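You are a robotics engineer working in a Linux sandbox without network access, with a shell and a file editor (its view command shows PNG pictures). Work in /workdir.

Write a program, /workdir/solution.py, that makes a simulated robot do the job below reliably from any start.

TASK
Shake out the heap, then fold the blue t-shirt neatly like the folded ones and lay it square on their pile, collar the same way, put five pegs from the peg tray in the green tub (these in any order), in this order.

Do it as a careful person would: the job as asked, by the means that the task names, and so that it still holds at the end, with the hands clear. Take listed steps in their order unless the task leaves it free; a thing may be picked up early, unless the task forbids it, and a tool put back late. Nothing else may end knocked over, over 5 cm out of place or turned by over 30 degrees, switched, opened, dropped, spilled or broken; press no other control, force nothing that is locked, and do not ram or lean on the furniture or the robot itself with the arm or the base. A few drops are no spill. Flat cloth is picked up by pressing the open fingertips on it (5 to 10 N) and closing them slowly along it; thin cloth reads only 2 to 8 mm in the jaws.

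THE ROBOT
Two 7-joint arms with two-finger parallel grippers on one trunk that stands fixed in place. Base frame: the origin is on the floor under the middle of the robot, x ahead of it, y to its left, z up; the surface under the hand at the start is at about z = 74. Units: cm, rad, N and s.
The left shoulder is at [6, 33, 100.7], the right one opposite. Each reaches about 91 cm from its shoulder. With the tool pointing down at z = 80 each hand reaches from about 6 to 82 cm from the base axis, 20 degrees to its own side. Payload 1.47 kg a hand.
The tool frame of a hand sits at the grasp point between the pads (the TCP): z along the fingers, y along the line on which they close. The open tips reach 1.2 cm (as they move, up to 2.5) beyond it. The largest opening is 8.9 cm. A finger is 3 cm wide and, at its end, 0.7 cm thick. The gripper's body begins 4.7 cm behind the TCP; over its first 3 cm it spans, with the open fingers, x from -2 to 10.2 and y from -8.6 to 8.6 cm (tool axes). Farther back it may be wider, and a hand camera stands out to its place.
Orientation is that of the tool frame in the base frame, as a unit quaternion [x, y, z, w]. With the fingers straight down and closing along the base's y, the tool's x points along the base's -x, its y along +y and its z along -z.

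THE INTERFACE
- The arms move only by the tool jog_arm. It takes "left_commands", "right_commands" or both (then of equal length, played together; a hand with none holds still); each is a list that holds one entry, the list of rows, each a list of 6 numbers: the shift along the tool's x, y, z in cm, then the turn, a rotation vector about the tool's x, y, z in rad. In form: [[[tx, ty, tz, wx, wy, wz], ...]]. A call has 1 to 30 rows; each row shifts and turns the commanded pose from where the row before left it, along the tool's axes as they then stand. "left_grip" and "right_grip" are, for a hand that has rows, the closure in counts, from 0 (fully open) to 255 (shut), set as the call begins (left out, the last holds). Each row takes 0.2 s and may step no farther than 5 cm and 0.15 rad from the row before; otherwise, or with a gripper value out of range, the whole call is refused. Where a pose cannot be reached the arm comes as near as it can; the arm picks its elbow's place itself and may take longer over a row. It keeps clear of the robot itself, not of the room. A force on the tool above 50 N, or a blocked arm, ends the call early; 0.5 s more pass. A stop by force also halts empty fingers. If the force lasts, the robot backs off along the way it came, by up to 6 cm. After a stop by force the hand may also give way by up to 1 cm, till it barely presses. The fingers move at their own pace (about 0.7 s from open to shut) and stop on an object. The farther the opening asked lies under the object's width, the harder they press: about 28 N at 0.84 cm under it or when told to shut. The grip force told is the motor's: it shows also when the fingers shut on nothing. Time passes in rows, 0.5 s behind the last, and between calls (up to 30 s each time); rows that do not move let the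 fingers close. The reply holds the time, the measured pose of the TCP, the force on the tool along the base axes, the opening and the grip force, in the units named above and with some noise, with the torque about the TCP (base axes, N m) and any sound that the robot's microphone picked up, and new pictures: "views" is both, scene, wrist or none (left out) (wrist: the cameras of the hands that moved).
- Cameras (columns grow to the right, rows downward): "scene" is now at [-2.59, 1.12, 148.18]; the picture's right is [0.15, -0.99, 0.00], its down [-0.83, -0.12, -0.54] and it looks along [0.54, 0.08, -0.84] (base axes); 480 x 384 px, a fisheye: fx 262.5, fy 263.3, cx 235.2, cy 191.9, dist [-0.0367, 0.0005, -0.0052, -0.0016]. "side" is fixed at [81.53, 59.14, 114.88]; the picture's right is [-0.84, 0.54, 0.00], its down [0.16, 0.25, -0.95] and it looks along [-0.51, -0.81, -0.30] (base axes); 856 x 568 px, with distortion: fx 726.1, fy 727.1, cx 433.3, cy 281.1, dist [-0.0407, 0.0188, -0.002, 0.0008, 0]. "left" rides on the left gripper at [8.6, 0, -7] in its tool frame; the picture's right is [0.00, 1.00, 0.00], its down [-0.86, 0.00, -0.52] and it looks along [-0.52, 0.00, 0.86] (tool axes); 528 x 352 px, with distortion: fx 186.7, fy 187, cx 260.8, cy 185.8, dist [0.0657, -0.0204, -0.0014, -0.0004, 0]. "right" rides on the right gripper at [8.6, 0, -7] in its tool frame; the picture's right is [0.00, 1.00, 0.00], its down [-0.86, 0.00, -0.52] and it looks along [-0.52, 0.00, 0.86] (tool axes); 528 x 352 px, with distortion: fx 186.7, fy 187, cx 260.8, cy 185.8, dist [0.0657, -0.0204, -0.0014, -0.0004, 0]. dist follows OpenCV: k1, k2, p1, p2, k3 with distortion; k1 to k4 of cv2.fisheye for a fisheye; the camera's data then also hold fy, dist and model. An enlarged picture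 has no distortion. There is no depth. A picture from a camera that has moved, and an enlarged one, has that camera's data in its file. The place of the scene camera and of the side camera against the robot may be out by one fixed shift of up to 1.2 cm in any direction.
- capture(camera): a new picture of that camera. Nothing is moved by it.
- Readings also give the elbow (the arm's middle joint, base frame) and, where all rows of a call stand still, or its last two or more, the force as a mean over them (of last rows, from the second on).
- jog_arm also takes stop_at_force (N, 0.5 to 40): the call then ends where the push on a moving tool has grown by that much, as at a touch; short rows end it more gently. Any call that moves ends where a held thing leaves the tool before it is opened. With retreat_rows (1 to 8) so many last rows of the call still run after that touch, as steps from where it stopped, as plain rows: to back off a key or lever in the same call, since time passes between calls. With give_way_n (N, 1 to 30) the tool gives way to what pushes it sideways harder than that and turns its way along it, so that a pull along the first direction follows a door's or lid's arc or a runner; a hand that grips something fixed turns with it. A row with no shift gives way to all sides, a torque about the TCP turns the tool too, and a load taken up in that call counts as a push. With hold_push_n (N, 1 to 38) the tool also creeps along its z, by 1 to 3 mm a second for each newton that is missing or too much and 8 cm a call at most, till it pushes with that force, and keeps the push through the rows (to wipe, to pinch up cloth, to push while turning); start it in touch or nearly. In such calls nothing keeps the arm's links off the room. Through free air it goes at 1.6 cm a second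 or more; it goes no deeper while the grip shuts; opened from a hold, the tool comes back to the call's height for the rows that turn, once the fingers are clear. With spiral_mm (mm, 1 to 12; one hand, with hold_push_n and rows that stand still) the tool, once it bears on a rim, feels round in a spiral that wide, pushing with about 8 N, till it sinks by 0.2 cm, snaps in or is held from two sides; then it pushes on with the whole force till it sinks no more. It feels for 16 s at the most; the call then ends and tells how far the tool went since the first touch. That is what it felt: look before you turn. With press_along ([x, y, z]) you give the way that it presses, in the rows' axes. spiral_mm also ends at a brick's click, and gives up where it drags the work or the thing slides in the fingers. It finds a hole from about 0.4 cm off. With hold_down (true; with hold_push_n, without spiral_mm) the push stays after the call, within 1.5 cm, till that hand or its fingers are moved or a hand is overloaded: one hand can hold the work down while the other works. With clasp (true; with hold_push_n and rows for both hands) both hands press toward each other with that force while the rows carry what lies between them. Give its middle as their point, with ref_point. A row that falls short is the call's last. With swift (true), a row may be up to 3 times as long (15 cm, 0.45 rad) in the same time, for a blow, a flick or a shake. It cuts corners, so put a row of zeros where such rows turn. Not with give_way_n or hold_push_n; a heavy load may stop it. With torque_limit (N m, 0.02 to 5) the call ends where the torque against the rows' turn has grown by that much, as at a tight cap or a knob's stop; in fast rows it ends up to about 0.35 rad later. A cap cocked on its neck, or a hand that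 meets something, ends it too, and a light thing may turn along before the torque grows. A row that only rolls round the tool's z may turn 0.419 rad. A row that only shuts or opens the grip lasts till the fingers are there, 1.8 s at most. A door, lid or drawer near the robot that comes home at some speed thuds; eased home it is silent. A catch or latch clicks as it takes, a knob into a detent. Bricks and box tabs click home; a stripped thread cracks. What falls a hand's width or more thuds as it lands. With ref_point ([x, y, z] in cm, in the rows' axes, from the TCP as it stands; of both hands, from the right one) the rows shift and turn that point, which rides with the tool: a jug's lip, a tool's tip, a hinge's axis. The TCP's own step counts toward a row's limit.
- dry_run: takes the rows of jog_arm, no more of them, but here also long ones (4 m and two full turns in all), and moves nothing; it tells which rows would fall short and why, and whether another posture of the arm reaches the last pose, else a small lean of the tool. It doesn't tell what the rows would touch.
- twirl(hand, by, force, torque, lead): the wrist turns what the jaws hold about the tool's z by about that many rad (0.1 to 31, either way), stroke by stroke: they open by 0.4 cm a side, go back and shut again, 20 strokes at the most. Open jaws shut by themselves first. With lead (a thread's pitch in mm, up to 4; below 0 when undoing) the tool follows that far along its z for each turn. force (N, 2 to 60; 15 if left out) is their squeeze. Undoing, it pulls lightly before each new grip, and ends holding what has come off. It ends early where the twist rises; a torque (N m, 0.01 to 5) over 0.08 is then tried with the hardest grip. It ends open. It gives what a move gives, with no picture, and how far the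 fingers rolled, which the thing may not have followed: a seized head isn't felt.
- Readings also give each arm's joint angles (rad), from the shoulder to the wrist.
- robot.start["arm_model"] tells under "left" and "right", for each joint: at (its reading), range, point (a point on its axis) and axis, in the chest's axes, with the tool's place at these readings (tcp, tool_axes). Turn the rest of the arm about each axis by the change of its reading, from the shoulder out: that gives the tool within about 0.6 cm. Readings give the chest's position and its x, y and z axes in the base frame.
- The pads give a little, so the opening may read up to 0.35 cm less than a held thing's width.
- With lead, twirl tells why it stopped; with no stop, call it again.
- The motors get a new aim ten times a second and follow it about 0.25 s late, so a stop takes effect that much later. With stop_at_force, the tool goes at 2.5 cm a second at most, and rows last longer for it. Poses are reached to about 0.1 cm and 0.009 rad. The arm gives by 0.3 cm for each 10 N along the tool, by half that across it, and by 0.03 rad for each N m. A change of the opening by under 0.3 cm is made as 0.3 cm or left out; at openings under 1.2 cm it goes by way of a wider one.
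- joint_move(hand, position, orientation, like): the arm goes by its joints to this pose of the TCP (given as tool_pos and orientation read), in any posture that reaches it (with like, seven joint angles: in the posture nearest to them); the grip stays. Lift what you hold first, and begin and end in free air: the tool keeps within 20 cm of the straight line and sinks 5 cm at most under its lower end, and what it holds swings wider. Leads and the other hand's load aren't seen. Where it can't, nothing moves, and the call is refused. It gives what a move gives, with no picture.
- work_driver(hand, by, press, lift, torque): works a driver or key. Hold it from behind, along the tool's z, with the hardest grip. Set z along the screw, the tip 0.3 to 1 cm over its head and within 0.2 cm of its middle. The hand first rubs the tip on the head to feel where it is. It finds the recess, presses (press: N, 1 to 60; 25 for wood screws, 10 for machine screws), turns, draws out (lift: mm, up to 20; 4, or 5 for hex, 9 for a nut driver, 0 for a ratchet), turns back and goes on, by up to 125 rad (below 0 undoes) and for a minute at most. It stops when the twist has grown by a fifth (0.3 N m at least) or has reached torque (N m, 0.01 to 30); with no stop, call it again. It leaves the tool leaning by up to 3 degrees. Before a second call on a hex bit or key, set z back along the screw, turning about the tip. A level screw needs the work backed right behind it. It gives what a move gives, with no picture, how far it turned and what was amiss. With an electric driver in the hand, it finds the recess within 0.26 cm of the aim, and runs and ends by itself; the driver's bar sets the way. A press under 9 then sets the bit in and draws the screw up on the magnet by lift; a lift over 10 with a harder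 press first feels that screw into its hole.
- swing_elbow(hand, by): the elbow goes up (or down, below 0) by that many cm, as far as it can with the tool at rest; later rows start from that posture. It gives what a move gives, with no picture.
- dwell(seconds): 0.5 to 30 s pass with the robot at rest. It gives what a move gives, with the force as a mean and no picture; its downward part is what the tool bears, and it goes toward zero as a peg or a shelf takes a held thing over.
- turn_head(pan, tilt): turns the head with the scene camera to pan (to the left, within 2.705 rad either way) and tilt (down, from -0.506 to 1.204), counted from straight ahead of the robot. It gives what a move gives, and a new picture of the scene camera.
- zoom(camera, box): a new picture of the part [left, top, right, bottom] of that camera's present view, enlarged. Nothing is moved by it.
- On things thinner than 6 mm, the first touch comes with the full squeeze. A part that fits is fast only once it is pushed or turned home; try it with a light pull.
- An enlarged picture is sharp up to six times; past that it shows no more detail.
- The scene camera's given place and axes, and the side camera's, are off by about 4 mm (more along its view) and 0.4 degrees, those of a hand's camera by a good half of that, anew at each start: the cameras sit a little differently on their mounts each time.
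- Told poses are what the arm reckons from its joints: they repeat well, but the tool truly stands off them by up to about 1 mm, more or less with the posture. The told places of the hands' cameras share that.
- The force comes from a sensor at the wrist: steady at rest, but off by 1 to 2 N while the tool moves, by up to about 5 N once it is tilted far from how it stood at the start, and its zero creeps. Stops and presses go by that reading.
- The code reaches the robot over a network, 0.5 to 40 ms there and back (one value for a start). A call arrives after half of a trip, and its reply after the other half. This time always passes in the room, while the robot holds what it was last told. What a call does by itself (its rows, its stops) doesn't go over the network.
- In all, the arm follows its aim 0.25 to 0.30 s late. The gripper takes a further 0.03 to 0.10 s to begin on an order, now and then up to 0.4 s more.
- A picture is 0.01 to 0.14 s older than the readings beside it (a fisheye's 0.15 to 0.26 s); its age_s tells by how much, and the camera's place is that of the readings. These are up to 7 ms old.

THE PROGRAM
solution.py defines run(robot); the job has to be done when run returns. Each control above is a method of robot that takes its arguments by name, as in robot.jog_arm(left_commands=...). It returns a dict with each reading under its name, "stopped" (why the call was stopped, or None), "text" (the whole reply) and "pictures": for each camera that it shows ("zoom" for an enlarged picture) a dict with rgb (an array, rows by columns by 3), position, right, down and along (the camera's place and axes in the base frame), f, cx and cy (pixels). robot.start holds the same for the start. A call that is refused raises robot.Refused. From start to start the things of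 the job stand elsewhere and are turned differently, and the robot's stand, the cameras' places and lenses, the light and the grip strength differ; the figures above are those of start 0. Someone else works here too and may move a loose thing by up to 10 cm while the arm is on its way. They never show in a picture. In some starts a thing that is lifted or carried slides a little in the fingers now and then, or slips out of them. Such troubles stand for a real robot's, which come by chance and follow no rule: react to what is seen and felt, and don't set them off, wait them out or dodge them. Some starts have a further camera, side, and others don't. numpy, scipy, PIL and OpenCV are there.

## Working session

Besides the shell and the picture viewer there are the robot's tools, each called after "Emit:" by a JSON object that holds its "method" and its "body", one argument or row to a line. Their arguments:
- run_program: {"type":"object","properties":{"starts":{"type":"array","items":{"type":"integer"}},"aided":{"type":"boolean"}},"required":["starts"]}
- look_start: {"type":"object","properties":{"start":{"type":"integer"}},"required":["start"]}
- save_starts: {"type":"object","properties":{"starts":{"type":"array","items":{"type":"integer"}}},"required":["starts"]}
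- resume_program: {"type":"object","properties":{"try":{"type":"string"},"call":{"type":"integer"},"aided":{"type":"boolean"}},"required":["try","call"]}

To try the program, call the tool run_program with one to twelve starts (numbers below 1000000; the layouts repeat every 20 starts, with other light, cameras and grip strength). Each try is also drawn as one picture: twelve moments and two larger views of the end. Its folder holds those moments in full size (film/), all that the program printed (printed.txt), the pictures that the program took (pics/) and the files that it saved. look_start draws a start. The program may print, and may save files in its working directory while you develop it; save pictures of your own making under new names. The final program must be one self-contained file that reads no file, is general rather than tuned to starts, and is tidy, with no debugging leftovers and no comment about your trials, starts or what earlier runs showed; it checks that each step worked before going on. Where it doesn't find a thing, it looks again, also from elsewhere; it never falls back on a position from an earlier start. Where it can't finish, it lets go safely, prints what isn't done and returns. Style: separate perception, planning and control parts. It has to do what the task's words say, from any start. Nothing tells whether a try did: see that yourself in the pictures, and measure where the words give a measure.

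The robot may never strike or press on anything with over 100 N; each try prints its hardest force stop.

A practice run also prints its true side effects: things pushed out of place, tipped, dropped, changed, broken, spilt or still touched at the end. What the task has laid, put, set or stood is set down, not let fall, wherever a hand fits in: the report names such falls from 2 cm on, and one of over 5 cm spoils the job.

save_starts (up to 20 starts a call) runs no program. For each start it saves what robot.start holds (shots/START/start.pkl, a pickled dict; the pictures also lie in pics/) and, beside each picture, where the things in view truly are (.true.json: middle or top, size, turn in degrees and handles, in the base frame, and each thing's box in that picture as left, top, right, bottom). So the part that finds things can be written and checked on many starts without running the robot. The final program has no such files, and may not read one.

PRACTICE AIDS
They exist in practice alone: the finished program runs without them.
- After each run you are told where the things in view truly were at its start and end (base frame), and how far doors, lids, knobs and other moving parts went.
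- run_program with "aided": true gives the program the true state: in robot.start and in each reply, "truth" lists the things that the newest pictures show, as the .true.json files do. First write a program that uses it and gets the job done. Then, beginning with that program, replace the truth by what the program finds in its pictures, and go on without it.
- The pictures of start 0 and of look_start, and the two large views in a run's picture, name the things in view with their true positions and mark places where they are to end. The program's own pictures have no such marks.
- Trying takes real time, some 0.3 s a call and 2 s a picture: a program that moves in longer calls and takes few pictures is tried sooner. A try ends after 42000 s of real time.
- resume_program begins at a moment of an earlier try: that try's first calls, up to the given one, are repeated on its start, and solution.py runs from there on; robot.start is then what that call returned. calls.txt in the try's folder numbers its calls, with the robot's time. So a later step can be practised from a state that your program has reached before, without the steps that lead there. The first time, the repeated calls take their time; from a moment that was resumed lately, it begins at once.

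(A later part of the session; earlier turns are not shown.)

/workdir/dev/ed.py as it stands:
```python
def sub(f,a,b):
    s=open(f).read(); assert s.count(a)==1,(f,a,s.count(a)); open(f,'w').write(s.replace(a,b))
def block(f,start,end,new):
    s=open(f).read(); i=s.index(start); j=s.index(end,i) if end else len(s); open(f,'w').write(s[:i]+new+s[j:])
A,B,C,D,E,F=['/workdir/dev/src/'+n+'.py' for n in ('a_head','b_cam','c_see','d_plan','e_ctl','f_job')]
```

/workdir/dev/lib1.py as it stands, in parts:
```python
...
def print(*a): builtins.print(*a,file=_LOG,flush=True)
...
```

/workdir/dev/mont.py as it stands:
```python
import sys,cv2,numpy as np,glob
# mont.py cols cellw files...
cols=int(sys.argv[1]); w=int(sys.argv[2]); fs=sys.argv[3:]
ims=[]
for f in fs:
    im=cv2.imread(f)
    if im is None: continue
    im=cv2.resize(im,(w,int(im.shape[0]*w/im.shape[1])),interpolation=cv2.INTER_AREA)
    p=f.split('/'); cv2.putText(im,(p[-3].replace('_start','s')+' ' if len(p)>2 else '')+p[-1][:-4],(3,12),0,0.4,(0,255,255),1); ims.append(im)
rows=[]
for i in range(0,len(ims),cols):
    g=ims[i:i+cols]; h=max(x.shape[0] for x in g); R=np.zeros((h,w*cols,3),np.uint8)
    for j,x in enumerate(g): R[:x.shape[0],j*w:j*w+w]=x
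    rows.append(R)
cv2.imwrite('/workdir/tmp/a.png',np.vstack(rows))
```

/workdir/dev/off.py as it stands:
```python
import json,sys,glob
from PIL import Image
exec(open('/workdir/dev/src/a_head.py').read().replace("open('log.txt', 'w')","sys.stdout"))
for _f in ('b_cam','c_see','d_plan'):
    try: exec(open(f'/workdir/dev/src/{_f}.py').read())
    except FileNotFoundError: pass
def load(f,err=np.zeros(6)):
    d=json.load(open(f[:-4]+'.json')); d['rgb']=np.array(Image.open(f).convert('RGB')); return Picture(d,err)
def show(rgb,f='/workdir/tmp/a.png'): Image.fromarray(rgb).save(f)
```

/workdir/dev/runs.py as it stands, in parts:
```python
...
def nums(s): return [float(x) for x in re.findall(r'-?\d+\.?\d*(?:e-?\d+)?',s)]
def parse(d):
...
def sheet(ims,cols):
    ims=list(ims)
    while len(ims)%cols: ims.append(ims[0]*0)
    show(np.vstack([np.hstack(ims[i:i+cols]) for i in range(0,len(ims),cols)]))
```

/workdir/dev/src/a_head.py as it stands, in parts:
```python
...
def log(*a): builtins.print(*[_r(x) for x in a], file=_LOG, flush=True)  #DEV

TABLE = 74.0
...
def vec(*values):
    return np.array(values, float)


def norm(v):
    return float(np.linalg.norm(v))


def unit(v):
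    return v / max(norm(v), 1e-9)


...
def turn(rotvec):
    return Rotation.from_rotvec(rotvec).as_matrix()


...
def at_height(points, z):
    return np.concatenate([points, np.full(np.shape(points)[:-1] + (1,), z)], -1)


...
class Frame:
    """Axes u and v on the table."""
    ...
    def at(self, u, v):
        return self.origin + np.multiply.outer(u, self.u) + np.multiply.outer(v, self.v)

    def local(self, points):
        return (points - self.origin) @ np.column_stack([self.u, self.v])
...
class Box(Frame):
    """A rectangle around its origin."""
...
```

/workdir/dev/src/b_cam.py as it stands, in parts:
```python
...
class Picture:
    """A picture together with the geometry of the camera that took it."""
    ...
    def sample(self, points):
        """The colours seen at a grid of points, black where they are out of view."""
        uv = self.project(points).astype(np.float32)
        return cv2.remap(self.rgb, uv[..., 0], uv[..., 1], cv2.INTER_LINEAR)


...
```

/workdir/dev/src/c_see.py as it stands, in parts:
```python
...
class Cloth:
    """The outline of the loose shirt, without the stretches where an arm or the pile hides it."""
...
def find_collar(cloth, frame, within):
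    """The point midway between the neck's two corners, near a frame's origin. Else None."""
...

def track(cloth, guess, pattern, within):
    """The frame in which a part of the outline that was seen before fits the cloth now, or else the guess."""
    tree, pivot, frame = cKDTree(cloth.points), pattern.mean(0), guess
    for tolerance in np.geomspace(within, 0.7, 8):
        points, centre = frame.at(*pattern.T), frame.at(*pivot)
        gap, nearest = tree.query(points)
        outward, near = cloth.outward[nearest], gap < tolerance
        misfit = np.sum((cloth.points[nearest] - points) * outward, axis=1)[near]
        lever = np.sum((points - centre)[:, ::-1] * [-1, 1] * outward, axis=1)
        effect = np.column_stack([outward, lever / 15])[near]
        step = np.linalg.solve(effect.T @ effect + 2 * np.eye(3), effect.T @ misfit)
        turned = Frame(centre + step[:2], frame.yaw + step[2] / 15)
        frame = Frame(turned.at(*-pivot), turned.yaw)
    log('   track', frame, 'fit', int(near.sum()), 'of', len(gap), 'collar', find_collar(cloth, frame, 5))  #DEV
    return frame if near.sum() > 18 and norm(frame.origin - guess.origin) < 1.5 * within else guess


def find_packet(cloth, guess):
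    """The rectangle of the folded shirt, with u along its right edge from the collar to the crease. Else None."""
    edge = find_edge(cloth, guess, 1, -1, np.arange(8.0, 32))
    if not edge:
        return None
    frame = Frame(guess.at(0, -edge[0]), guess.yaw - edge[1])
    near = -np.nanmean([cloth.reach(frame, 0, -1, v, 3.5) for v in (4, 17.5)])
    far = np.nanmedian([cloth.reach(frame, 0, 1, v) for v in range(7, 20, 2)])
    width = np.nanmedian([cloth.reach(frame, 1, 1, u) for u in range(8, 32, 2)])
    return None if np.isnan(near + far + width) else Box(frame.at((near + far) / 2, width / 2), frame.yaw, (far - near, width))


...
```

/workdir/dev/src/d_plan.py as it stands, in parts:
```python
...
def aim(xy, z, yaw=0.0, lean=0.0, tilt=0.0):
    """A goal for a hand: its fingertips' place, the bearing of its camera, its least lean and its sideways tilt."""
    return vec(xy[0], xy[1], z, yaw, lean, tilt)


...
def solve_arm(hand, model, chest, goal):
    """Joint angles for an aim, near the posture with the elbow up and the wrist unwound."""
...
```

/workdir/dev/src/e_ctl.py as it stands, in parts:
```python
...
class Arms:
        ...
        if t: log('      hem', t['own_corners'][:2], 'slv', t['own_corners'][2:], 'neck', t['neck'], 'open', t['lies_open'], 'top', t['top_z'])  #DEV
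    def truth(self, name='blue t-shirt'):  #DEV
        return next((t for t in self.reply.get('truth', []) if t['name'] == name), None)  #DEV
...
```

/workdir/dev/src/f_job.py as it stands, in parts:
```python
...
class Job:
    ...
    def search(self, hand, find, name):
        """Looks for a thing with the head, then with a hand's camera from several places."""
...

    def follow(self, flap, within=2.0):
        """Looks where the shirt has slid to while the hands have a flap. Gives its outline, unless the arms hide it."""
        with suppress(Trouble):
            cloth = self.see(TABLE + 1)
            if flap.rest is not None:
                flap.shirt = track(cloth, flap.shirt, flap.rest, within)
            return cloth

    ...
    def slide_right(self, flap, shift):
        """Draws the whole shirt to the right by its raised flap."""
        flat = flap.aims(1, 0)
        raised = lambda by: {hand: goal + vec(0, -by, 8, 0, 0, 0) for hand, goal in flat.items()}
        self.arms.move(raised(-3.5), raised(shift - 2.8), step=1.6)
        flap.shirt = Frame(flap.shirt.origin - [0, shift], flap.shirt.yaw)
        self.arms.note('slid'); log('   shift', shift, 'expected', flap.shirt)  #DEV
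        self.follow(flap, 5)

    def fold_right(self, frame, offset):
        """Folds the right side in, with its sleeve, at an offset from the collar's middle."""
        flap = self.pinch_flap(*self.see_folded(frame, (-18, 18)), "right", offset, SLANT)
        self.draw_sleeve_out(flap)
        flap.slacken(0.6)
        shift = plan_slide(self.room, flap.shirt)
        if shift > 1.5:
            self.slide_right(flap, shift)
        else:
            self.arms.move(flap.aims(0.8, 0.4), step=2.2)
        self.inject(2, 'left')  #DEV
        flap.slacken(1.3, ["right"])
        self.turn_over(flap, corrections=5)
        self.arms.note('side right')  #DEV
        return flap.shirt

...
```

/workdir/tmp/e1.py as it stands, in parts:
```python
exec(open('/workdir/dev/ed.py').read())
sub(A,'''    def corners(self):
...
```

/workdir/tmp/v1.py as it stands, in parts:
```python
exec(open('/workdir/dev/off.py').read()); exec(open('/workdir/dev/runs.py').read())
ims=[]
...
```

```bash
cd /workdir; sed -n '1,/^def plan_lane/p' dev/src/d_plan.py
```

```text
# ---------------------------------------------------------------- planning

TIP = 2.5          # how far the nearly shut fingertips reach beyond the TCP
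STRETCH = 61.5     # the longest distance from shoulder to wrist that is used
REACH = 84.0       # how far from its shoulder a hand can pinch on the table
SHELF = (57, 124)  # the hand's axis stays in front of this x or under this z
DROP = 65.5        # how far the neck hangs below a pinch at the hem
HANG = TABLE + DROP + 4
DOWN = np.diag([1.0, -1.0, -1.0])
SHOULDER = {hand: vec(6, 33 * side, 100.7) for hand, side in SIDE.items()}


def aim(xy, z, yaw=0.0, lean=0.0, tilt=0.0):
    """A goal for a hand: its fingertips' place, the bearing of its camera, its least lean and its sideways tilt."""
    return vec(xy[0], xy[1], z, yaw, lean, tilt)


PARK = {"left": aim((42, 48), 102), "right": aim((42, -32), 102)}


def lean_needed(hand, tip):
    """The least lean away from the shoulder with which the fingertips reach a point, clear of the shelves."""
    offset = tip - SHOULDER[hand]
    lean = np.linspace(-0.4, 2.2, 261)
    out = norm(offset[:2]) - (24.7 + TIP) * np.sin(lean) - 7.6 * np.cos(lean)
    up = offset[2] + (24.7 + TIP) * np.cos(lean) - 7.6 * np.sin(lean)
    back = np.linspace(0, 30, 31)[:, None]
    x = tip[0] - back * np.sin(lean) * unit(offset[:2])[0]
    z = tip[2] + back * np.cos(lean)
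    spare, headroom = STRETCH - np.hypot(out, up), np.maximum(SHELF[0] - x, SHELF[1] - z).min(0)
    return lean[np.argmax(100 * np.minimum(spare, 0) + np.minimum(headroom, 0))]


def tool_pose(hand, goal):
    """The TCP's position and axes for an aim."""
    tip, (yaw, lean, tilt) = goal[:3], goal[3:]
    outward = unit((tip - SHOULDER[hand])[:2])
    upright = turn([0, 0, yaw]) @ turn([tilt, 0, 0]) @ DOWN
    lean = max(lean, lean_needed(hand, tip) - min(np.arcsin(upright[:2, 2] @ outward), 0))
    axes = turn(lean * vec(outward[1], -outward[0], 0)) @ upright
    return tip - TIP * axes[:, 2], axes


def solve_arm(hand, model, chest, goal):
    """Joint angles for an aim, near the posture with the elbow up and the wrist unwound."""
    position, axes = tool_pose(hand, goal)
    towards = bearing(goal[:2] - SHOULDER[hand][:2])
    angles = vec(0, -0.2, 0, 1.8, 0, 1.5, SIDE[hand] * (goal[3] - towards))
    for _ in range(60):
        spin, shift, joints = np.eye(3), np.array(chest, float), []
        for point, axis, change in zip(np.array(model["point"]), np.array(model["axis"]), angles - model["at"]):
            joints.append((spin @ point + shift, spin @ axis))
            own = turn(unit(axis) * change)
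            shift, spin = shift + spin @ (point - own @ point), spin @ own
        tcp = spin @ model["tcp"] + shift
        error = np.r_[(position - tcp) / 30, rotvec(axes @ (spin @ np.transpose(model["tool_axes"])).T)]
        jacobian = np.array([np.r_[np.cross(axis, tcp - point) / 30, axis] for point, axis in joints]).T
        step = jacobian.T @ np.linalg.solve(jacobian @ jacobian.T + 0.003 * np.eye(6), error)
        angles = np.clip(angles + step * min(1, 0.3 / (np.abs(step).max() + 1e-9)), *np.transpose(model["range"]))
    return angles


def closure(opening):
    return int(np.interp(opening, [0, 4.0, 4.75, 5.4, 8.87], [245, 140, 120, 100, 0])) if opening else 255


def abreast(frame, u, half, z, angle=0.0):
    """Aims for both hands, to either side of a frame's axis and turned inward by an angle."""
    return {hand: aim(frame.at(u, side * half), z, frame.yaw - side * angle) for hand, side in SIDE.items()}


def along_edge(frame, places, v, z, lag=0.0, hanging=True):
    """Aims for both hands on an edge that runs along a frame's u. The right wrist may lag behind in a turn to the right.

    Each place is a u and how much deeper in the cloth than the other one it lies.
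    """
    return {hand: aim(frame.at(u, v - deeper * (not hanging)), z - deeper * hanging, frame.yaw + lag * (hand == "right"))
            for hand, (u, deeper) in places.items()}


class Pinch:
    """Open fingertips set astride an edge of the cloth: level, with the outer one a little lower."""

    def __init__(self, hand, point, outward, yaw=None, opening=4.7, lean=0.0, z=TABLE + 0.2):
        self.hand, self.point, self.outward, self.opening = hand, point, outward, opening
        self.radius = norm(point - SHOULDER[hand][:2])
        towards = bearing(point - SHOULDER[hand][:2])
        wanted = towards if yaw is None else yaw
        twist = wanted + wrap(bearing(outward) - QUARTER - wanted, np.pi) - towards
        self.lean = max(lean, lean_needed(hand, vec(*point, z)))
        free = max(np.arcsin(0.08 / max(self.lean, 0.08)), 0.15)
        half_turns = np.round(twist / np.pi) if self.lean < 0.3 else 0
        twist = np.clip(half_turns * np.pi + np.clip(wrap(twist, np.pi), -free, free), -2.85, 2.85)
        self.aim = aim(point, z, towards + twist, lean)
        for _ in range(3):
            closing = tool_pose(hand, self.aim)[1][:, 1]
            self.aim[5] += np.arcsin(closing[2]) + 0.07 * np.clip(2 * closing[:2] @ outward, -1, 1)

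    def hanging_yaw(self):
        """The hand's bearing that turns the pinched tip toward the right, however it lay, as far as the wrist goes."""
        return np.clip(wrap(self.aim[3] - bearing(self.outward) - QUARTER + 0.8) - 0.8, -1.7, 1.0)

    def possible(self, room):
        fingers = Box(self.point, self.aim[3], (3, self.opening + 1.4))
        return self.radius <= REACH and room.clearance(resample(fingers.corners(), 1)).min() > 0.8


def pinch_near(hand, cloth, room, spot, outward, inset, within=5.0, **options):
    """A pinch at a spot of the cloth's edge or else at the nearest one where the fingers have room, or None."""
    gaps = distances(cloth.points, spot)
    order = np.argsort(gaps)[:np.sum(gaps < within)]
    for point, normal in [(spot, outward)] + list(zip(cloth.points[order], cloth.outward[order])):
        pinch = Pinch(hand, point - inset * normal, normal, **options)
        if pinch.possible(room):
            return pinch
    return None


def pinch_tip(cloth, room, merits):
    """A pinch at a pointed part of the cloth. The merits tell by hand how welcome each point of the outline is."""
    hands = list(merits)
    merit = np.array([merits[hand] + 6 * cloth.bend + 17 * cloth.broad_bend for hand in hands])
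    for which, i in zip(*np.unravel_index(np.argsort(-merit, axis=None)[:np.isfinite(merit).sum()], merit.shape)):
        outward = cloth.pointing(cloth.points[i])
        pinch = Pinch(hands[which], cloth.points[i] - 1.8 * outward, outward, opening=5.4)
        if pinch.possible(room):
            return pinch
    raise Trouble("no part of the shirt can be reached")


def pinch_sideways(cloth, room):
    """A pinch at the tip that stands out farthest to a side, where a heap's height does not distort its outline."""
    out = 2.5 * np.abs(cloth.points[:, 1] - cloth.middle[1])
    return pinch_tip(cloth, room, {"right": out + 2, "left": out})


def pinch_farthest(hand, cloth, room, place):
    """A pinch at the tip that lies farthest from a place."""
    return pinch_tip(cloth, room, {hand: 2 * distances(cloth.points, place)})


def pinch_lowest(cloth, room, held):
    """A pinch at the tip that hung lowest, by the hand on its side."""
    x, y = (cloth.points - held).T
    return pinch_tip(cloth, room, {hand: np.where((side * y >= 0) & (x < -9), -x, -np.inf) for hand, side in SIDE.items()})


def pinch_below(hand, cloth, room, held):
    """A pinch at the tip that hung on the side of a hand."""
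    x, y = (cloth.points - held).T
    return pinch_tip(cloth, room, {hand: np.where(x < -9, 0.5 * SIDE[hand] * y - x - 7 * cloth.broad_bend, -np.inf)})


def pinch_hem(corners, cloth, room, slant):
    """Pinches at both corners of a hem that points to the robot or to its right, or None.

    The fingers close along the hem, or with a slant of 1 toward the corners.
    """
    across = unit(corners["left"] - corners["right"])
    outward = leftward(across)
    if not slant:
        pinches = []
        for hand, side in SIDE.items():
            frame = Frame(corners[hand], bearing(outward))
            hem, edge = cloth.reach(frame, 0, 1, side * 2.5, 1.0), cloth.reach(frame, 1, -side, -2, 1.0)
            spot = frame.at(np.clip(np.nan_to_num(hem), -1, 1.5) - 1.4, -side * np.clip(np.nan_to_num(edge), -1, 1.5))
            pinches.append(pinch_near(hand, cloth, room, spot, side * across, 1.0, 3.5, yaw=bearing(-outward), opening=4.4))
        return pinches if all(pinches) else None
    pinches = [pinch_near(hand, cloth, room, corners[hand], unit(outward + side * across), 1.3, 3.5,
                          yaw=bearing(-outward) - side * 1.5 * QUARTER) for hand, side in SIDE.items()]
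    return pinches if all(pinches) else None


def pinch_shoulder(hand, side, frame, cloth, room, **options):
    """A pinch as far out on the top edge of a sleeve as the fingers have room, clear of the layer that lies on it."""
    u, v = frame.local(cloth.points).T
    fit = (u > 8) & (u < 22) & (side * v > 15) & (cloth.outward @ frame.u < 0.1)
    for i in np.argsort(np.where(fit, 0.25 * u - side * v, np.inf))[:fit.sum()]:
        inset = np.clip(side * v[i] - HALF_WIDTH - 2.8, 0, 0.7)
        pinch = Pinch(hand, cloth.points[i] - inset * cloth.outward[i], cloth.outward[i], **options)
        if pinch.possible(room):
            return pinch
    raise Trouble("a sleeve can't be reached")


def pinch_side(hand, side, frame, cloth, room, places, **options):
    """A pinch on a side edge, at the first of these u at which the fingers have room."""
    for u in places:
        v = side * (cloth.reach(frame, 1, side, u) - 0.9)
        if side * v > 8:
            pinch = Pinch(hand, frame.at(u, v), side * frame.v, **options)
            if pinch.possible(room):
                return pinch
    raise Trouble("an edge of the shirt can't be reached")


def plan_middle(room):
    """A frame at the table's edge, midway between the linen tray and the things to the right."""
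    return Frame((room.edge, np.clip(np.mean(room.free_strip()), -5, 20)), 0)


def plan_lane(room):
```

```bash
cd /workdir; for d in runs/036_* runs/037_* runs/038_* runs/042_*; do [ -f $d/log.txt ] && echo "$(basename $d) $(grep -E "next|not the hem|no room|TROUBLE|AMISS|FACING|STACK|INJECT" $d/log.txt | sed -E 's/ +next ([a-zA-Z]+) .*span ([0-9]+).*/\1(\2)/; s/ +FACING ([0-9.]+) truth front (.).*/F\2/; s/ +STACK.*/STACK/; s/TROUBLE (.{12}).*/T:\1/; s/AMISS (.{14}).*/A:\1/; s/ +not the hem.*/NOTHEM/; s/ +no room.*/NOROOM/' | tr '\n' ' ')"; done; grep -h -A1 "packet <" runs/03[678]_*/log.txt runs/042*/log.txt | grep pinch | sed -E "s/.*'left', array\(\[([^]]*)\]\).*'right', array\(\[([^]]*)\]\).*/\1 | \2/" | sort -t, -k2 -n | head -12
```

```text
036_start0 
036_start12 
036_start14 
036_start17 
036_start21 
036_start33 
036_start37 
036_start4 
036_start6 
036_start7 
036_start8 
036_start9 
037_start0 
037_start14 
037_start17 
037_start24 
037_start27 
037_start28 
037_start37 
037_start4 
037_start6 
037_start7 
037_start8 
037_start9 
038_start40 sleeve(63) HEM(62) FF STACK 
038_start43 sleeve(69) HEM(61) FF STACK 
038_start44 sleeve(70) HEM(61) FF STACK 
038_start46 sleeve(65) HEM(60) FF STACK 
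038_start47 sleeve(72) HEM(63) FF STACK 
038_start48 sleeve(63) HEM(64) FF STACK 
038_start49 HEM(62) FF STACK A:the shirt does T:the fingers  T:the fingers  T:the fingers  T:the fingers  
038_start50 sleeve(63) HEM(59) FF STACK 
038_start54 sleeve(66) HEM(61) FF STACK 
038_start57 sleeve(68) HEM(62) FF STACK 
038_start58 sleeve(62) HEM(58) FF STACK 
038_start59 sleeve(68) HEM(61) FF STACK 
042_start109 HEM(60) FF STACK INJECT 0 None AMISS injected 
042_start112 sleeve(69) HEM(62) FF T:the first si sleeve(71) HEM(66) 
042_start113 sleeve(67) HEM(59) FF STACK INJECT 0 None AMISS injected 
042_start115 sleeve(67) HEM(59) FF T:the first si sleeve(68) HEM(63) 
042_start121 sleeve(67) HEM(60) FF STACK INJECT 0 None AMISS injected 
042_start123 sleeve(52) HEM(56) FF T:a place was  
042_start126 sleeve(68) HEM(60) FF STACK INJECT 0 None AMISS injected 
042_start128 neck(51) lowest(61) neck(56) neck(30) neck(54) 
042_start130 sleeve(68) HEM(59) FF STACK INJECT 0 None AMISS injected 
042_start134 sleeve(69) HEM(61) NOTHEM lowest(43) neck(66) sleeve(38) lowest(58) 
042_start137 sleeve(56) HEM(62) FF STACK INJECT 0 None AMISS injected 
042_start139 sleeve(65) HEM(60) NOTHEM lowest(42) sleeve(67) HEM(58) FF 
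 49.4, -14.9 |  70.9, -12.3
 47.6, -12.3 |  70. , -12.2
43.9, -8.4 | 66.1, -7.6
44.9, -7.4 | 67.3, -6.1
41.7, -6.2 | 64.4, -5.6
46.4, -5.8 | 68.5, -5.1
46.8, -5.4 | 70.4, -5.4
44.1, -3.9 | 66.3, -2.9
49.9, -3.7 | 71.8, -3.7
44.4, -3.2 | 67. , -2.4
46.6, -2.9 | 68. , -2.5
44.9, -2.2 | 67.3, -2.7
```

```bash
cd /workdir; cat dev/src/a_head.py | sed -n 1,60p; ls shots | head -3; cat > tmp/k1.py <<'E'
exec(open('/workdir/dev/off.py').read())
import pickle
S=pickle.load(open(sorted(glob.glob('/workdir/shots/*/start.pkl'))[0],'rb'))
chest=S['chest position']
def fk(hand,angles):
    model=S['arm_model'][hand]
    spin, shift, joints = np.eye(3), np.array(chest, float), []
    for point, axis, change in zip(np.array(model["point"]), np.array(model["axis"]), angles - np.array(model["at"])):
        joints.append((spin @ point + shift, spin @ axis))
        own = turn(unit(axis) * change)
        shift, spin = shift + spin @ (point - own @ point), spin @ own
    return joints, spin @ model["tcp"] + shift
if __name__=='__main__':
  for L,R in (((49.4,-14.9),(70.9,-12.3)),((47.6,-12.3),(70,-12.2))):
    for z in (89.5,74.5):
        for hand,p in (('left',L),('right',R)):
            a=solve_arm(hand,S['arm_model'][hand],chest,aim(p,z,0.1,0,0.07))
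            j,t=fk(hand,a); print(hand,z,a.round(2),[q[0].round(0).tolist() for q in j[3:]])
  print([q[1].round(2) for q in fk('right',np.zeros(7))[0]])
  j,t=fk('left',vec(0.54, 0.62, 0.41, 1.34, -0.29, 1.29, 1.06)); print([q[0].round(0).tolist() for q in j[3:]],t)
E
python3 tmp/k1.py
```

```text
"""Shakes out a t-shirt, folds it, lays it on the pile and puts five pegs in the tub.

Lengths are in cm and angles in rad. On a shirt, u runs from the collar to the hem and v to the left of that.
"""
from contextlib import suppress
from itertools import permutations

import cv2
import numpy as np
from scipy.ndimage import gaussian_filter1d
from scipy.optimize import least_squares
from scipy.spatial import cKDTree
from scipy.spatial.transform import Rotation
from scipy.stats import theilslopes
import time, json, builtins, sys  #DEV
np.set_printoptions(precision=1, suppress=True, linewidth=170)  #DEV
_LOG = open('log.txt', 'w'); _T0 = time.time()  #DEV
def _r(x): return round(float(x), 2) if isinstance(x, (float, np.floating)) else {k: _r(v) for k, v in x.items()} if isinstance(x, dict) else [_r(v) for v in x] if isinstance(x, (list, tuple)) else x  #DEV
def log(*a): builtins.print(*[_r(x) for x in a], file=_LOG, flush=True)  #DEV

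TABLE = 74.0
QUARTER = np.pi / 2
SIDE = {"left": 1, "right": -1}
OTHER = {"left": "right", "right": "left"}


class Trouble(Exception):
    """A step that could not be done."""


# ---------------------------------------------------------------- geometry

def vec(*values):
    return np.array(values, float)


def norm(v):
    return float(np.linalg.norm(v))


def unit(v):
    return v / max(norm(v), 1e-9)


def heading(angle):
    return vec(np.cos(angle), np.sin(angle))


def bearing(v):
    return float(np.arctan2(v[1], v[0]))


def leftward(v):
    return vec(-v[1], v[0])


def wrap(angle, period=2 * np.pi):
    return (angle + period / 2) % period - period / 2


0
1
10
left 89.5 [ 0.6  0.8  0.5  1.1 -0.4  1.4  1.1] [[25.0, 18.0, 118.0], [46.0, -10.0, 117.0], [46.0, -10.0, 117.0], [50.0, -16.0, 107.0]]
right 89.5 [ 0.2  0.8  0.1  1.1 -0.   1.2  0.2] [[29.0, -28.0, 118.0], [63.0, -17.0, 116.0], [63.0, -17.0, 116.0], [70.0, -14.0, 107.0]]
left 74.5 [ 0.6  0.9  0.4  1.3 -0.4  1.1  1.1] [[27.0, 17.0, 114.0], [46.0, -10.0, 102.0], [46.0, -10.0, 102.0], [50.0, -16.0, 92.0]]
right 74.5 [ 0.2  1.   0.1  1.2 -0.1  1.   0.2] [[32.0, -27.0, 113.0], [64.0, -16.0, 102.0], [64.0, -16.0, 102.0], [71.0, -14.0, 92.0]]
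left 89.5 [ 0.5  0.6  0.5  1.3 -0.3  1.3  1.1] [[23.0, 20.0, 121.0], [44.0, -8.0, 117.0], [44.0, -8.0, 117.0], [48.0, -14.0, 107.0]]
right 89.5 [ 0.2  0.8  0.1  1.1 -0.   1.2  0.2] [[29.0, -28.0, 119.0], [62.0, -17.0, 116.0], [62.0, -17.0, 116.0], [70.0, -14.0, 107.0]]
left 74.5 [ 0.6  0.8  0.4  1.5 -0.4  1.   1.2] [[26.0, 18.0, 117.0], [44.0, -8.0, 102.0], [44.0, -8.0, 102.0], [48.0, -14.0, 92.0]]
right 74.5 [ 0.2  0.9  0.1  1.2 -0.1  1.   0.2] [[32.0, -27.0, 114.0], [63.0, -16.0, 102.0], [63.0, -16.0, 102.0], [70.0, -13.0, 92.0]]
[array([0., 0., 1.]), array([-0.,  1.,  0.]), array([-0., -0.,  1.]), array([-0.,  1., -0.]), array([-0., -0.,  1.]), array([-0.,  1., -0.]), array([-0.,  0.,  1.])]
[[23.0, 20.0, 122.0], [44.0, -7.0, 117.0], [44.0, -7.0, 117.0], [49.0, -13.0, 107.0]] [ 48.5 -11.6  92.4]
```

```bash
cd /workdir; ls runs/042_start123/pics | tr '\n' ' '; ls runs/042_start123/film; python3 dev/mont.py 2 800 $(ls runs/042_start123/pics/*scene.png | sed -n 3,4p)
```

```text
000_left.json 000_left.png 000_right.json 000_right.png 000_scene.json 000_scene.png 000_side.json 000_side.png 004_scene.json 004_scene.png 005_zoom.json 005_zoom.png 013_left.json 013_left.png 014_zoom.json 014_zoom.png 015_zoom.json 015_zoom.png 018_right.json 018_right.png 019_zoom.json 019_zoom.png 021_right.json 021_right.png 023_zoom.json 023_zoom.png 025_zoom.json 025_zoom.png 026_zoom.json 026_zoom.png 038_zoom.json 038_zoom.png 058_zoom.json 058_zoom.png 081_zoom.json 081_zoom.png 102_zoom.json 102_zoom.png 103_zoom.json 103_zoom.png 106_zoom.json 106_zoom.png 109_zoom.json 109_zoom.png 111_zoom.json 111_zoom.png 119_zoom.json 119_zoom.png 128_zoom.json 128_zoom.png 130_zoom.json 130_zoom.png 132_zoom.json 132_zoom.png 135_zoom.json 135_zoom.png 143_zoom.json 143_zoom.png 159_zoom.json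 159_zoom.png 162_left.json 162_left.png 193_left.json 193_left.png 196_zoom.json 196_zoom.png 208_scene.json 208_scene.png 212_zoom.json 212_zoom.png 220_scene.json 220_scene.png 226_scene.json 226_scene.png 256_left.json 256_left.png 258_left.json 258_left.png 260_zoom.json 260_zoom.png 270_zoom.json 270_zoom.png 00_0s.png
01_20s.png
02_47s.png
03_78s.png
04_102s.png
05_139s.png
06_168s.png
07_217s.png
08_279s.png
09_345s.png
10_401s.png
11_486s.png
```

View /workdir/tmp/a.png

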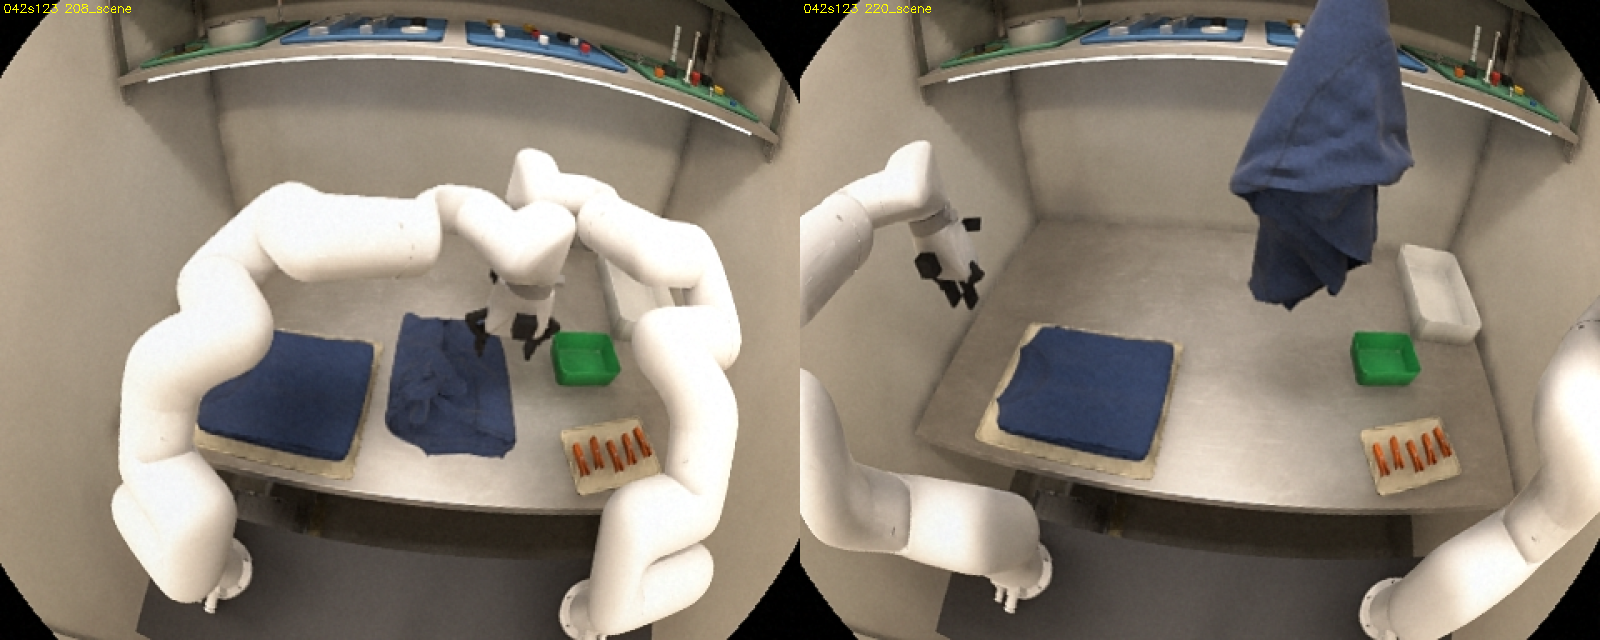

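```bash
cd /workdir; cat > tmp/s1.py <<'E'
exec(open('/workdir/dev/off.py').read()); exec(open('/workdir/dev/runs.py').read())
import pickle
ims=[]
for f in sorted(glob.glob(f'/workdir/runs/{sys.argv[1]}_start*/stack*.pkl')):
    d=pickle.load(open(f,'rb')); pile=Box(*d['pile']); top=d['top']; P=[Picture(p) for p in d['pics']]
    u,v=np.meshgrid(np.arange(23,-23,-0.12),np.arange(19,-19,-0.12),indexing='ij')
    a,b=(p.sample(at_height(pile.at(u,v),top+2)) for p in P[:2])
    im=np.ascontiguousarray((255*(np.where((u>0)[...,None],a,b)/255.)**0.6).astype(np.uint8))
    px=lambda u,v:(int((19-v)/0.12),int((23-u)/0.12))
    cv2.rectangle(im,px(*pile.size/2),px(*-pile.size/2),(255,255,0),1)
    cv2.putText(im,f.split('/')[-2][4:],(3,12),0,0.45,(255,0,0),1); ims.append(im)
    t=[t for t in d['truth'] if t['name']=='blue t-shirt']
    if t: t=t[0]; print(f.split('/')[-2],'top_z',t['top_z'],'neck',pile.local(np.array(t['neck'][:2])),{k:t[k] for k in t if k in('size','turn','middle')})
sheet(ims,int(sys.argv[2]) if len(sys.argv)>2 else 3)
E
python3 tmp/s1.py 042 3
```

```text
042_start109 top_z 82.1 neck [16.8  0.9] {}
042_start113 top_z 82.0 neck [18.  -0.9] {}
042_start121 top_z 83.4 neck [17.8  0.4] {}
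042_start126 top_z 81.8 neck [17.1 -0.5] {}
042_start130 top_z 82.2 neck [17.5  0.3] {}
042_start137 top_z 81.8 neck [16.   0.7] {}
```

View /workdir/tmp/a.png

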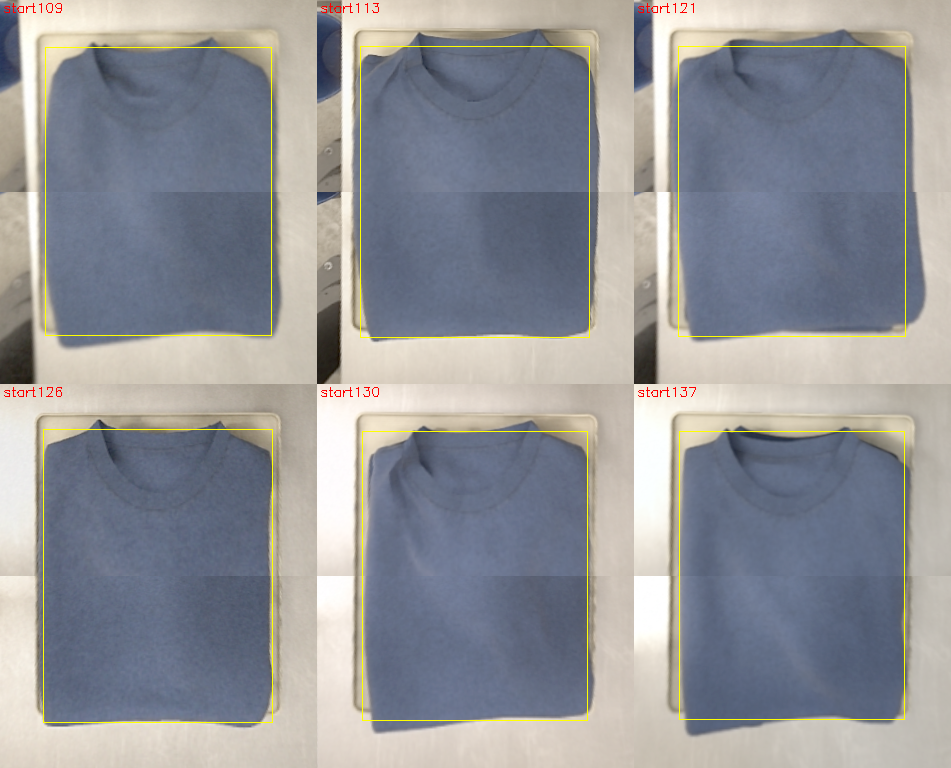

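```bash
cd /workdir; cat > tmp/s2.py <<'E'
exec(open('/workdir/dev/off.py').read()); exec(open('/workdir/dev/runs.py').read())
import pickle
ims=[];ims2=[];ims3=[]
for f in sorted(glob.glob(f'/workdir/runs/{sys.argv[1]}_start*/stack*.pkl')):
    d=pickle.load(open(f,'rb')); pile=Box(*d['pile']); top=d['top']; pictures=[Picture(p) for p in d['pics']][:2]
    u, v = np.meshgrid(np.arange(-17, 3, 0.125), np.arange(-13, 13, 0.125), indexing="ij")
    blur = lambda image, cells: cv2.GaussianBlur(image, (0, 0), cells)
    heights, agreement = np.arange(0, 9, 0.15), []
    for height in heights:
        seen = [picture.sample(at_height(pile.at(u, v), top + height)).astype(np.float32) for picture in pictures]
        one, other = (blur(light, 1.5) - blur(light, 6) for light in np.log(np.mean(seen, -1) + 5))
        agreement.append(blur(one * other, 14) / np.sqrt(blur(one ** 2, 14) * blur(other ** 2, 14) + 1e-12))
    A=np.array(agreement); H=heights[A.argmax(0)]; M=A.max(0); m=(np.abs(u + 7) < 6) & (np.abs(v) < 9)
    print(f.split('/')[-2],'agree pct',np.percentile(M[m],[10,50,90]).round(2).tolist(),'H',np.percentile(H[m],[25,50,75,90]).tolist(),[(t,round(float((M[m]>t).mean()),2),round(float(((M>t)&(H>4.8))[m].mean()),2)) for t in (0.2,0.3,0.4)], 'margin>0.15', round(float(((A[heights>4.8].max(0)-A[heights<=4.8].max(0))[m]>0.15).mean()),2))
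    ims.append(cv2.applyColorMap(np.uint8(H/9*255),cv2.COLORMAP_JET)[::-1,::-1,::-1]); ims2.append(np.dstack([np.uint8(np.clip(M,0,1)*255)]*3)[::-1,::-1])
sheet(ims+ims2,len(ims))
E
python3 tmp/s2.py 042
```

```text
042_start109 agree pct [0.24, 0.45, 0.67] H [2.25, 2.55, 4.05, 7.8] [(0.2, 0.95, 0.21), (0.3, 0.84, 0.17), (0.4, 0.65, 0.16)] margin>0.15 0.12
042_start113 agree pct [0.52, 0.64, 0.75] H [2.25, 2.55, 3.0, 3.3] [(0.2, 1.0, 0.07), (0.3, 1.0, 0.07), (0.4, 1.0, 0.07)] margin>0.15 0.03
042_start121 agree pct [0.26, 0.49, 0.67] H [1.7999999999999998, 2.55, 3.0, 4.6499999999999995] [(0.2, 0.97, 0.1), (0.3, 0.85, 0.1), (0.4, 0.65, 0.1)] margin>0.15 0.02
042_start126 agree pct [0.25, 0.41, 0.75] H [2.1, 3.0, 3.5999999999999996, 8.4] [(0.2, 0.97, 0.17), (0.3, 0.8, 0.17), (0.4, 0.54, 0.16)] margin>0.15 0.09
042_start130 agree pct [0.43, 0.57, 0.76] H [1.65, 2.25, 3.0, 5.55] [(0.2, 1.0, 0.1), (0.3, 1.0, 0.1), (0.4, 0.95, 0.1)] margin>0.15 0.0
042_start137 agree pct [0.6, 0.7, 0.8] H [1.95, 2.55, 3.0, 3.15] [(0.2, 1.0, 0.02), (0.3, 1.0, 0.02), (0.4, 1.0, 0.02)] margin>0.15 0.0
```

```bash
cd /workdir; cp -r dev/src dev/src_v7b; python3 - <<'E'
exec(open('/workdir/dev/ed.py').read())
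s=open(C).read()
a=s.index('def track('); b=s.index('def find_packet(')
s=s[:a]+'''def fit_outline(cloth, frame, pattern):
    """Moves a frame until a piece of outline that is given in it lies on the cloth's. Gives it, and how well they fit."""
    tree, pivot = cKDTree(cloth.points), pattern.mean(0)
    for tolerance in np.geomspace(2, 0.7, 8):
        points, centre = frame.at(*pattern.T), frame.at(*pivot)
        gap, nearest = tree.query(points)
        outward, near = cloth.outward[nearest], gap < tolerance
        misfit = np.sum((cloth.points[nearest] - points) * outward, axis=1)[near]
        lever = np.sum((points - centre)[:, ::-1] * [-1, 1] * outward, axis=1)
        effect = np.column_stack([outward, lever / 15])[near]
        step = np.linalg.solve(effect.T @ effect + 2 * np.eye(3), effect.T @ misfit)
        turned = Frame(centre + step[:2], frame.yaw + step[2] / 15)
        frame = Frame(turned.at(*-pivot), turned.yaw)
    return frame, int(near.sum())


def track(cloth, guess, pattern, within):
    """The shirt's frame near a guess, by its collar and a piece of its outline that was seen before. Else the guess."""
    collar, steps = find_collar(cloth, guess, within + 3), vec(0, -0.5, 0.5) * within
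    places = [guess.origin + (x, y) for x in steps for y in steps] if collar is None else [collar]
    fits = [fit_outline(cloth, Frame(place, guess.yaw + angle), pattern) for place in places for angle in (0, -0.07, 0.07)]
    fits = [fit for fit in fits if norm(fit[0].origin - places[0]) < (within if collar is None else 1.5)]
    log('   track', max(fits, key=lambda fit: fit[1], default=None), 'collar', collar)  #DEV
    return max([(Frame(places[0], guess.yaw), 18)] + fits, key=lambda fit: fit[1])[0]


'''+s[b:]
open(C,'w').write(s)
sub(F,'def follow(self, flap, within=2.0):','def follow(self, flap, within=3.0):')
sub(F,'self.follow(flap, 5)','self.follow(flap, 7)')
E
cat > tmp/t1.py <<'E'
exec(open('/workdir/dev/off.py').read()); exec(open('/workdir/dev/runs.py').read())
_log=log
def log(*a): pass
fc=find_collar
for d in sorted(glob.glob(f'/workdir/runs/{sys.argv[1]}_start*')):
    zs,notes=parse(d)
    c0=[n['call'] for n in notes if n['tag']=='crossed']; c1=[n['call'] for n in notes if n['tag']=='side right']
    if not c1: continue
    L=open(d+'/log.txt').read(); L=L[L.index('crossed'):]
    v=nums(re.search(r'folded <(.*?)>',L)[1]); frame0=Frame(v[:2],np.radians(v[2])); shift=float(re.search(r'shift ([\d.]+)',L)[1])
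    old=re.findall(r'track \[?<(.*?)>',L)
    sel=[z for z in zs if c0[0]<z['call']<c1[0]]
    cl=lambda z:Cloth(load(z['file'],z['err']),z['room'],[],TABLE+1)
    o=frame0.local(cl(sel[0]).points); pattern=o[-o[:,1]<3]
    print(d[-8:]); fa=fb=frame0; slid=False
    for z,od in zip(sel[1:],old):
        w=3
        if z['note']['tag']=='slid' and not slid: slid=True; w=7; fa=Frame(fa.origin-[0,shift],fa.yaw); fb=Frame(fb.origin-[0,shift],fb.yaw)
        c=cl(z); t=time.time(); find_collar=fc; fa=track(c,fa,pattern,w); find_collar=lambda *a:None; fb=track(c,fb,pattern,w)
        print('  ',z['call'],w,'old',od,'| new',fa,'| no collar',fb,'| neck',z['note']['truth'][4][:2],round(time.time()-t,2))
E
python3 tmp/t1.py 042
```

```text
start109
   102 3 old [34.4 15.3] -2.2  | new <[34.5 15.4] -1.7 > | no collar <[34.5 15.4] -1.7 > | neck [34.3 16. ] 0.04
   104 7 old [36.8  8.5] -6.3  | new <[37.2  8.9] -4.3 > | no collar <[37.2  8.9] -4.4 > | neck [36.8  9.2] 0.04
   106 3 old [36.7  8.8] -7.0  | new <[37.1  9.3] -5.3 > | no collar <[37.1  9.3] -5.4 > | neck [36.8  9.2] 0.04
   108 3 old [36.7  8.8] -7.7  | new <[36.8  9. ] -7.7 > | no collar <[36.8  8.9] -7.6 > | neck [36.8  9.2] 0.03
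   110 3 old [36.7  8.8] -7.3  | new <[36.8  8.7] -6.8 > | no collar <[36.8  8.7] -6.8 > | neck [36.8  9.2] 0.03
   112 3 old [36.7  8.7] -7.4  | new <[36.8  8.8] -7.4 > | no collar <[36.8  8.8] -7.1 > | neck [36.8  9.2] 0.03
start112
   112 3 old [32.1 15.1] -0.6  | new <[32.2 15.5] -0.8 > | no collar <[32.2 15.5] -0.8 > | neck [31.7 15.7] 0.04
   114 7 old [34.6  0.7] 8.2  | new <[34.5  8.1] -4.0 > | no collar <[34.5  8.1] -4.0 > | neck [34.1  8.6] 0.04
   116 3 old [35.3  0.2] 11.3  | new <[35.1  8.3] -2.0 > | no collar <[35.   8.3] -2.0 > | neck [34.1  8.6] 0.04
start113
   109 3 old [32.9 10.6] 1.2  | new <[32.9 10.6] 1.1 > | no collar <[32.9 10.5] 1.3 > | neck [32.6 10.2] 0.03
   111 7 old [35.5  2.8] -0.6  | new <[35.3  2.9] -1.6 > | no collar <[35.3  2.9] -1.6 > | neck [35.2  2.5] 0.03
   113 3 old [35.5  3.3] -1.5  | new <[35.4  3. ] -1.8 > | no collar <[35.4  3. ] -1.9 > | neck [35.2  2.5] 0.03
   115 3 old [35.5  3.4] -2.0  | new <[35.4  3.1] -2.0 > | no collar <[35.4  3.1] -2.0 > | neck [35.2  2.5] 0.03
start115
   111 3 old [33.1 20.4] -4.7  | new <[33.2 20.3] -3.7 > | no collar <[33.2 20.3] -3.7 > | neck [32.9 20.5] 0.03
   113 7 old [34.8  4.7] 1.3  | new <[36.6  9.1] -2.0 > | no collar <[35.9 10.3] -9.5 > | neck [35.8 10.3] 0.04
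   115 3 old [36.1  9.4] -5.9  | new <[36.2 10.3] -8.8 > | no collar <[36.1 10.3] -8.9 > | neck [35.8 10.3] 0.04
start121
   109 3 old [30.7 15.4] -0.4  | new <[30.7 15.6] -0.4 > | no collar <[30.7 15.5] -0.1 > | neck [30.3 15.7] 0.04
   111 7 old [33.3  9.7] -5.2  | new <[33.3  9. ] -3.8 > | no collar <[33.3  8.8] -3.6 > | neck [33.1  9.8] 0.04
   113 3 old [33.6  9.9] -5.0  | new <[33.7  9.6] -4.3 > | no collar <[33.6  9.8] -5.1 > | neck [33.1  9.8] 0.03
   115 3 old [33.5  9.9] -5.1  | new <[33.5 10.2] -6.6 > | no collar <[33.5 10.5] -7.1 > | neck [33.1  9.8] 0.04
start123
   105 3 old [35.1  4.2] 3.3  | new <[34.7  4.5] -0.1 > | no collar <[34.7  4.5] -0.1 > | neck [33.9  4.3] 0.03
   107 3 old [35.8  3.1] 6.2  | new <[35.5  3.3] 3.3 > | no collar <[35.6  3.2] 3.6 > | neck [35.1  2.7] 0.04
   109 7 old [37.3 -7.8] 6.1  | new <[36.9 -8.3] 3.0 > | no collar <[36.9 -8.3] 3.1 > | neck [36.7 -8.2] 0.04
   111 3 old [37.1 -7.4] 3.4  | new <[37.1 -7.6] 3.8 > | no collar <[37.1 -7.6] 3.8 > | neck [36.7 -8.2] 0.04
start126
   111 3 old [29.5  8.4] 0.7  | new <[29.3  8.1] -0.0 > | no collar <[29.3  8.1] -0.0 > | neck [29.7  7.5] 0.04
   113 7 old [30.4  1.8] 0.6  | new <[30.3  1.7] 0.4 > | no collar <[30.3  1.7] 0.4 > | neck [30.7  1.2] 0.04
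   115 3 old [30.3  1.8] 0.4  | new <[30.3  1.6] 0.9 > | no collar <[30.3  1.5] 1.0 > | neck [30.7  1.2] 0.04
start130
   108 3 old [31.4  9.4] -0.6  | new <[31.2  8.6] -0.8 > | no collar <[31.2  8.6] -0.8 > | neck [31.2  9.2] 0.04
   110 7 old [32.6  4.6] -0.6  | new <[32.5  4.7] -1.4 > | no collar <[32.5  4.7] -1.4 > | neck [32.6  4.9] 0.04
   112 3 old [32.7  4.6] -0.5  | new <[32.8  4.5] 0.2 > | no collar <[32.8  4.5] 0.2 > | neck [32.6  4.9] 0.04
   114 3 old [32.7  4.8] -0.6  | new <[32.8  4.6] 0.2 > | no collar <[32.8  4.6] 0.2 > | neck [32.6  4.9] 0.04
start137
   112 3 old [29.3 17.7] -2.7  | new <[29.7 17.8] -1.1 > | no collar <[29.7 17.8] -1.1 > | neck [29.6 17.5] 0.04
   114 7 old [29.8  6.4] -2.3  | new <[29.5  6.3] -3.3 > | no collar <[29.5  6.3] -3.3 > | neck [30.1  6.2] 0.04
   116 3 old [29.7  6.5] -2.6  | new <[29.7  6.3] -2.2 > | no collar <[29.7  6.3] -2.2 > | neck [30.1  6.2] 0.04
```

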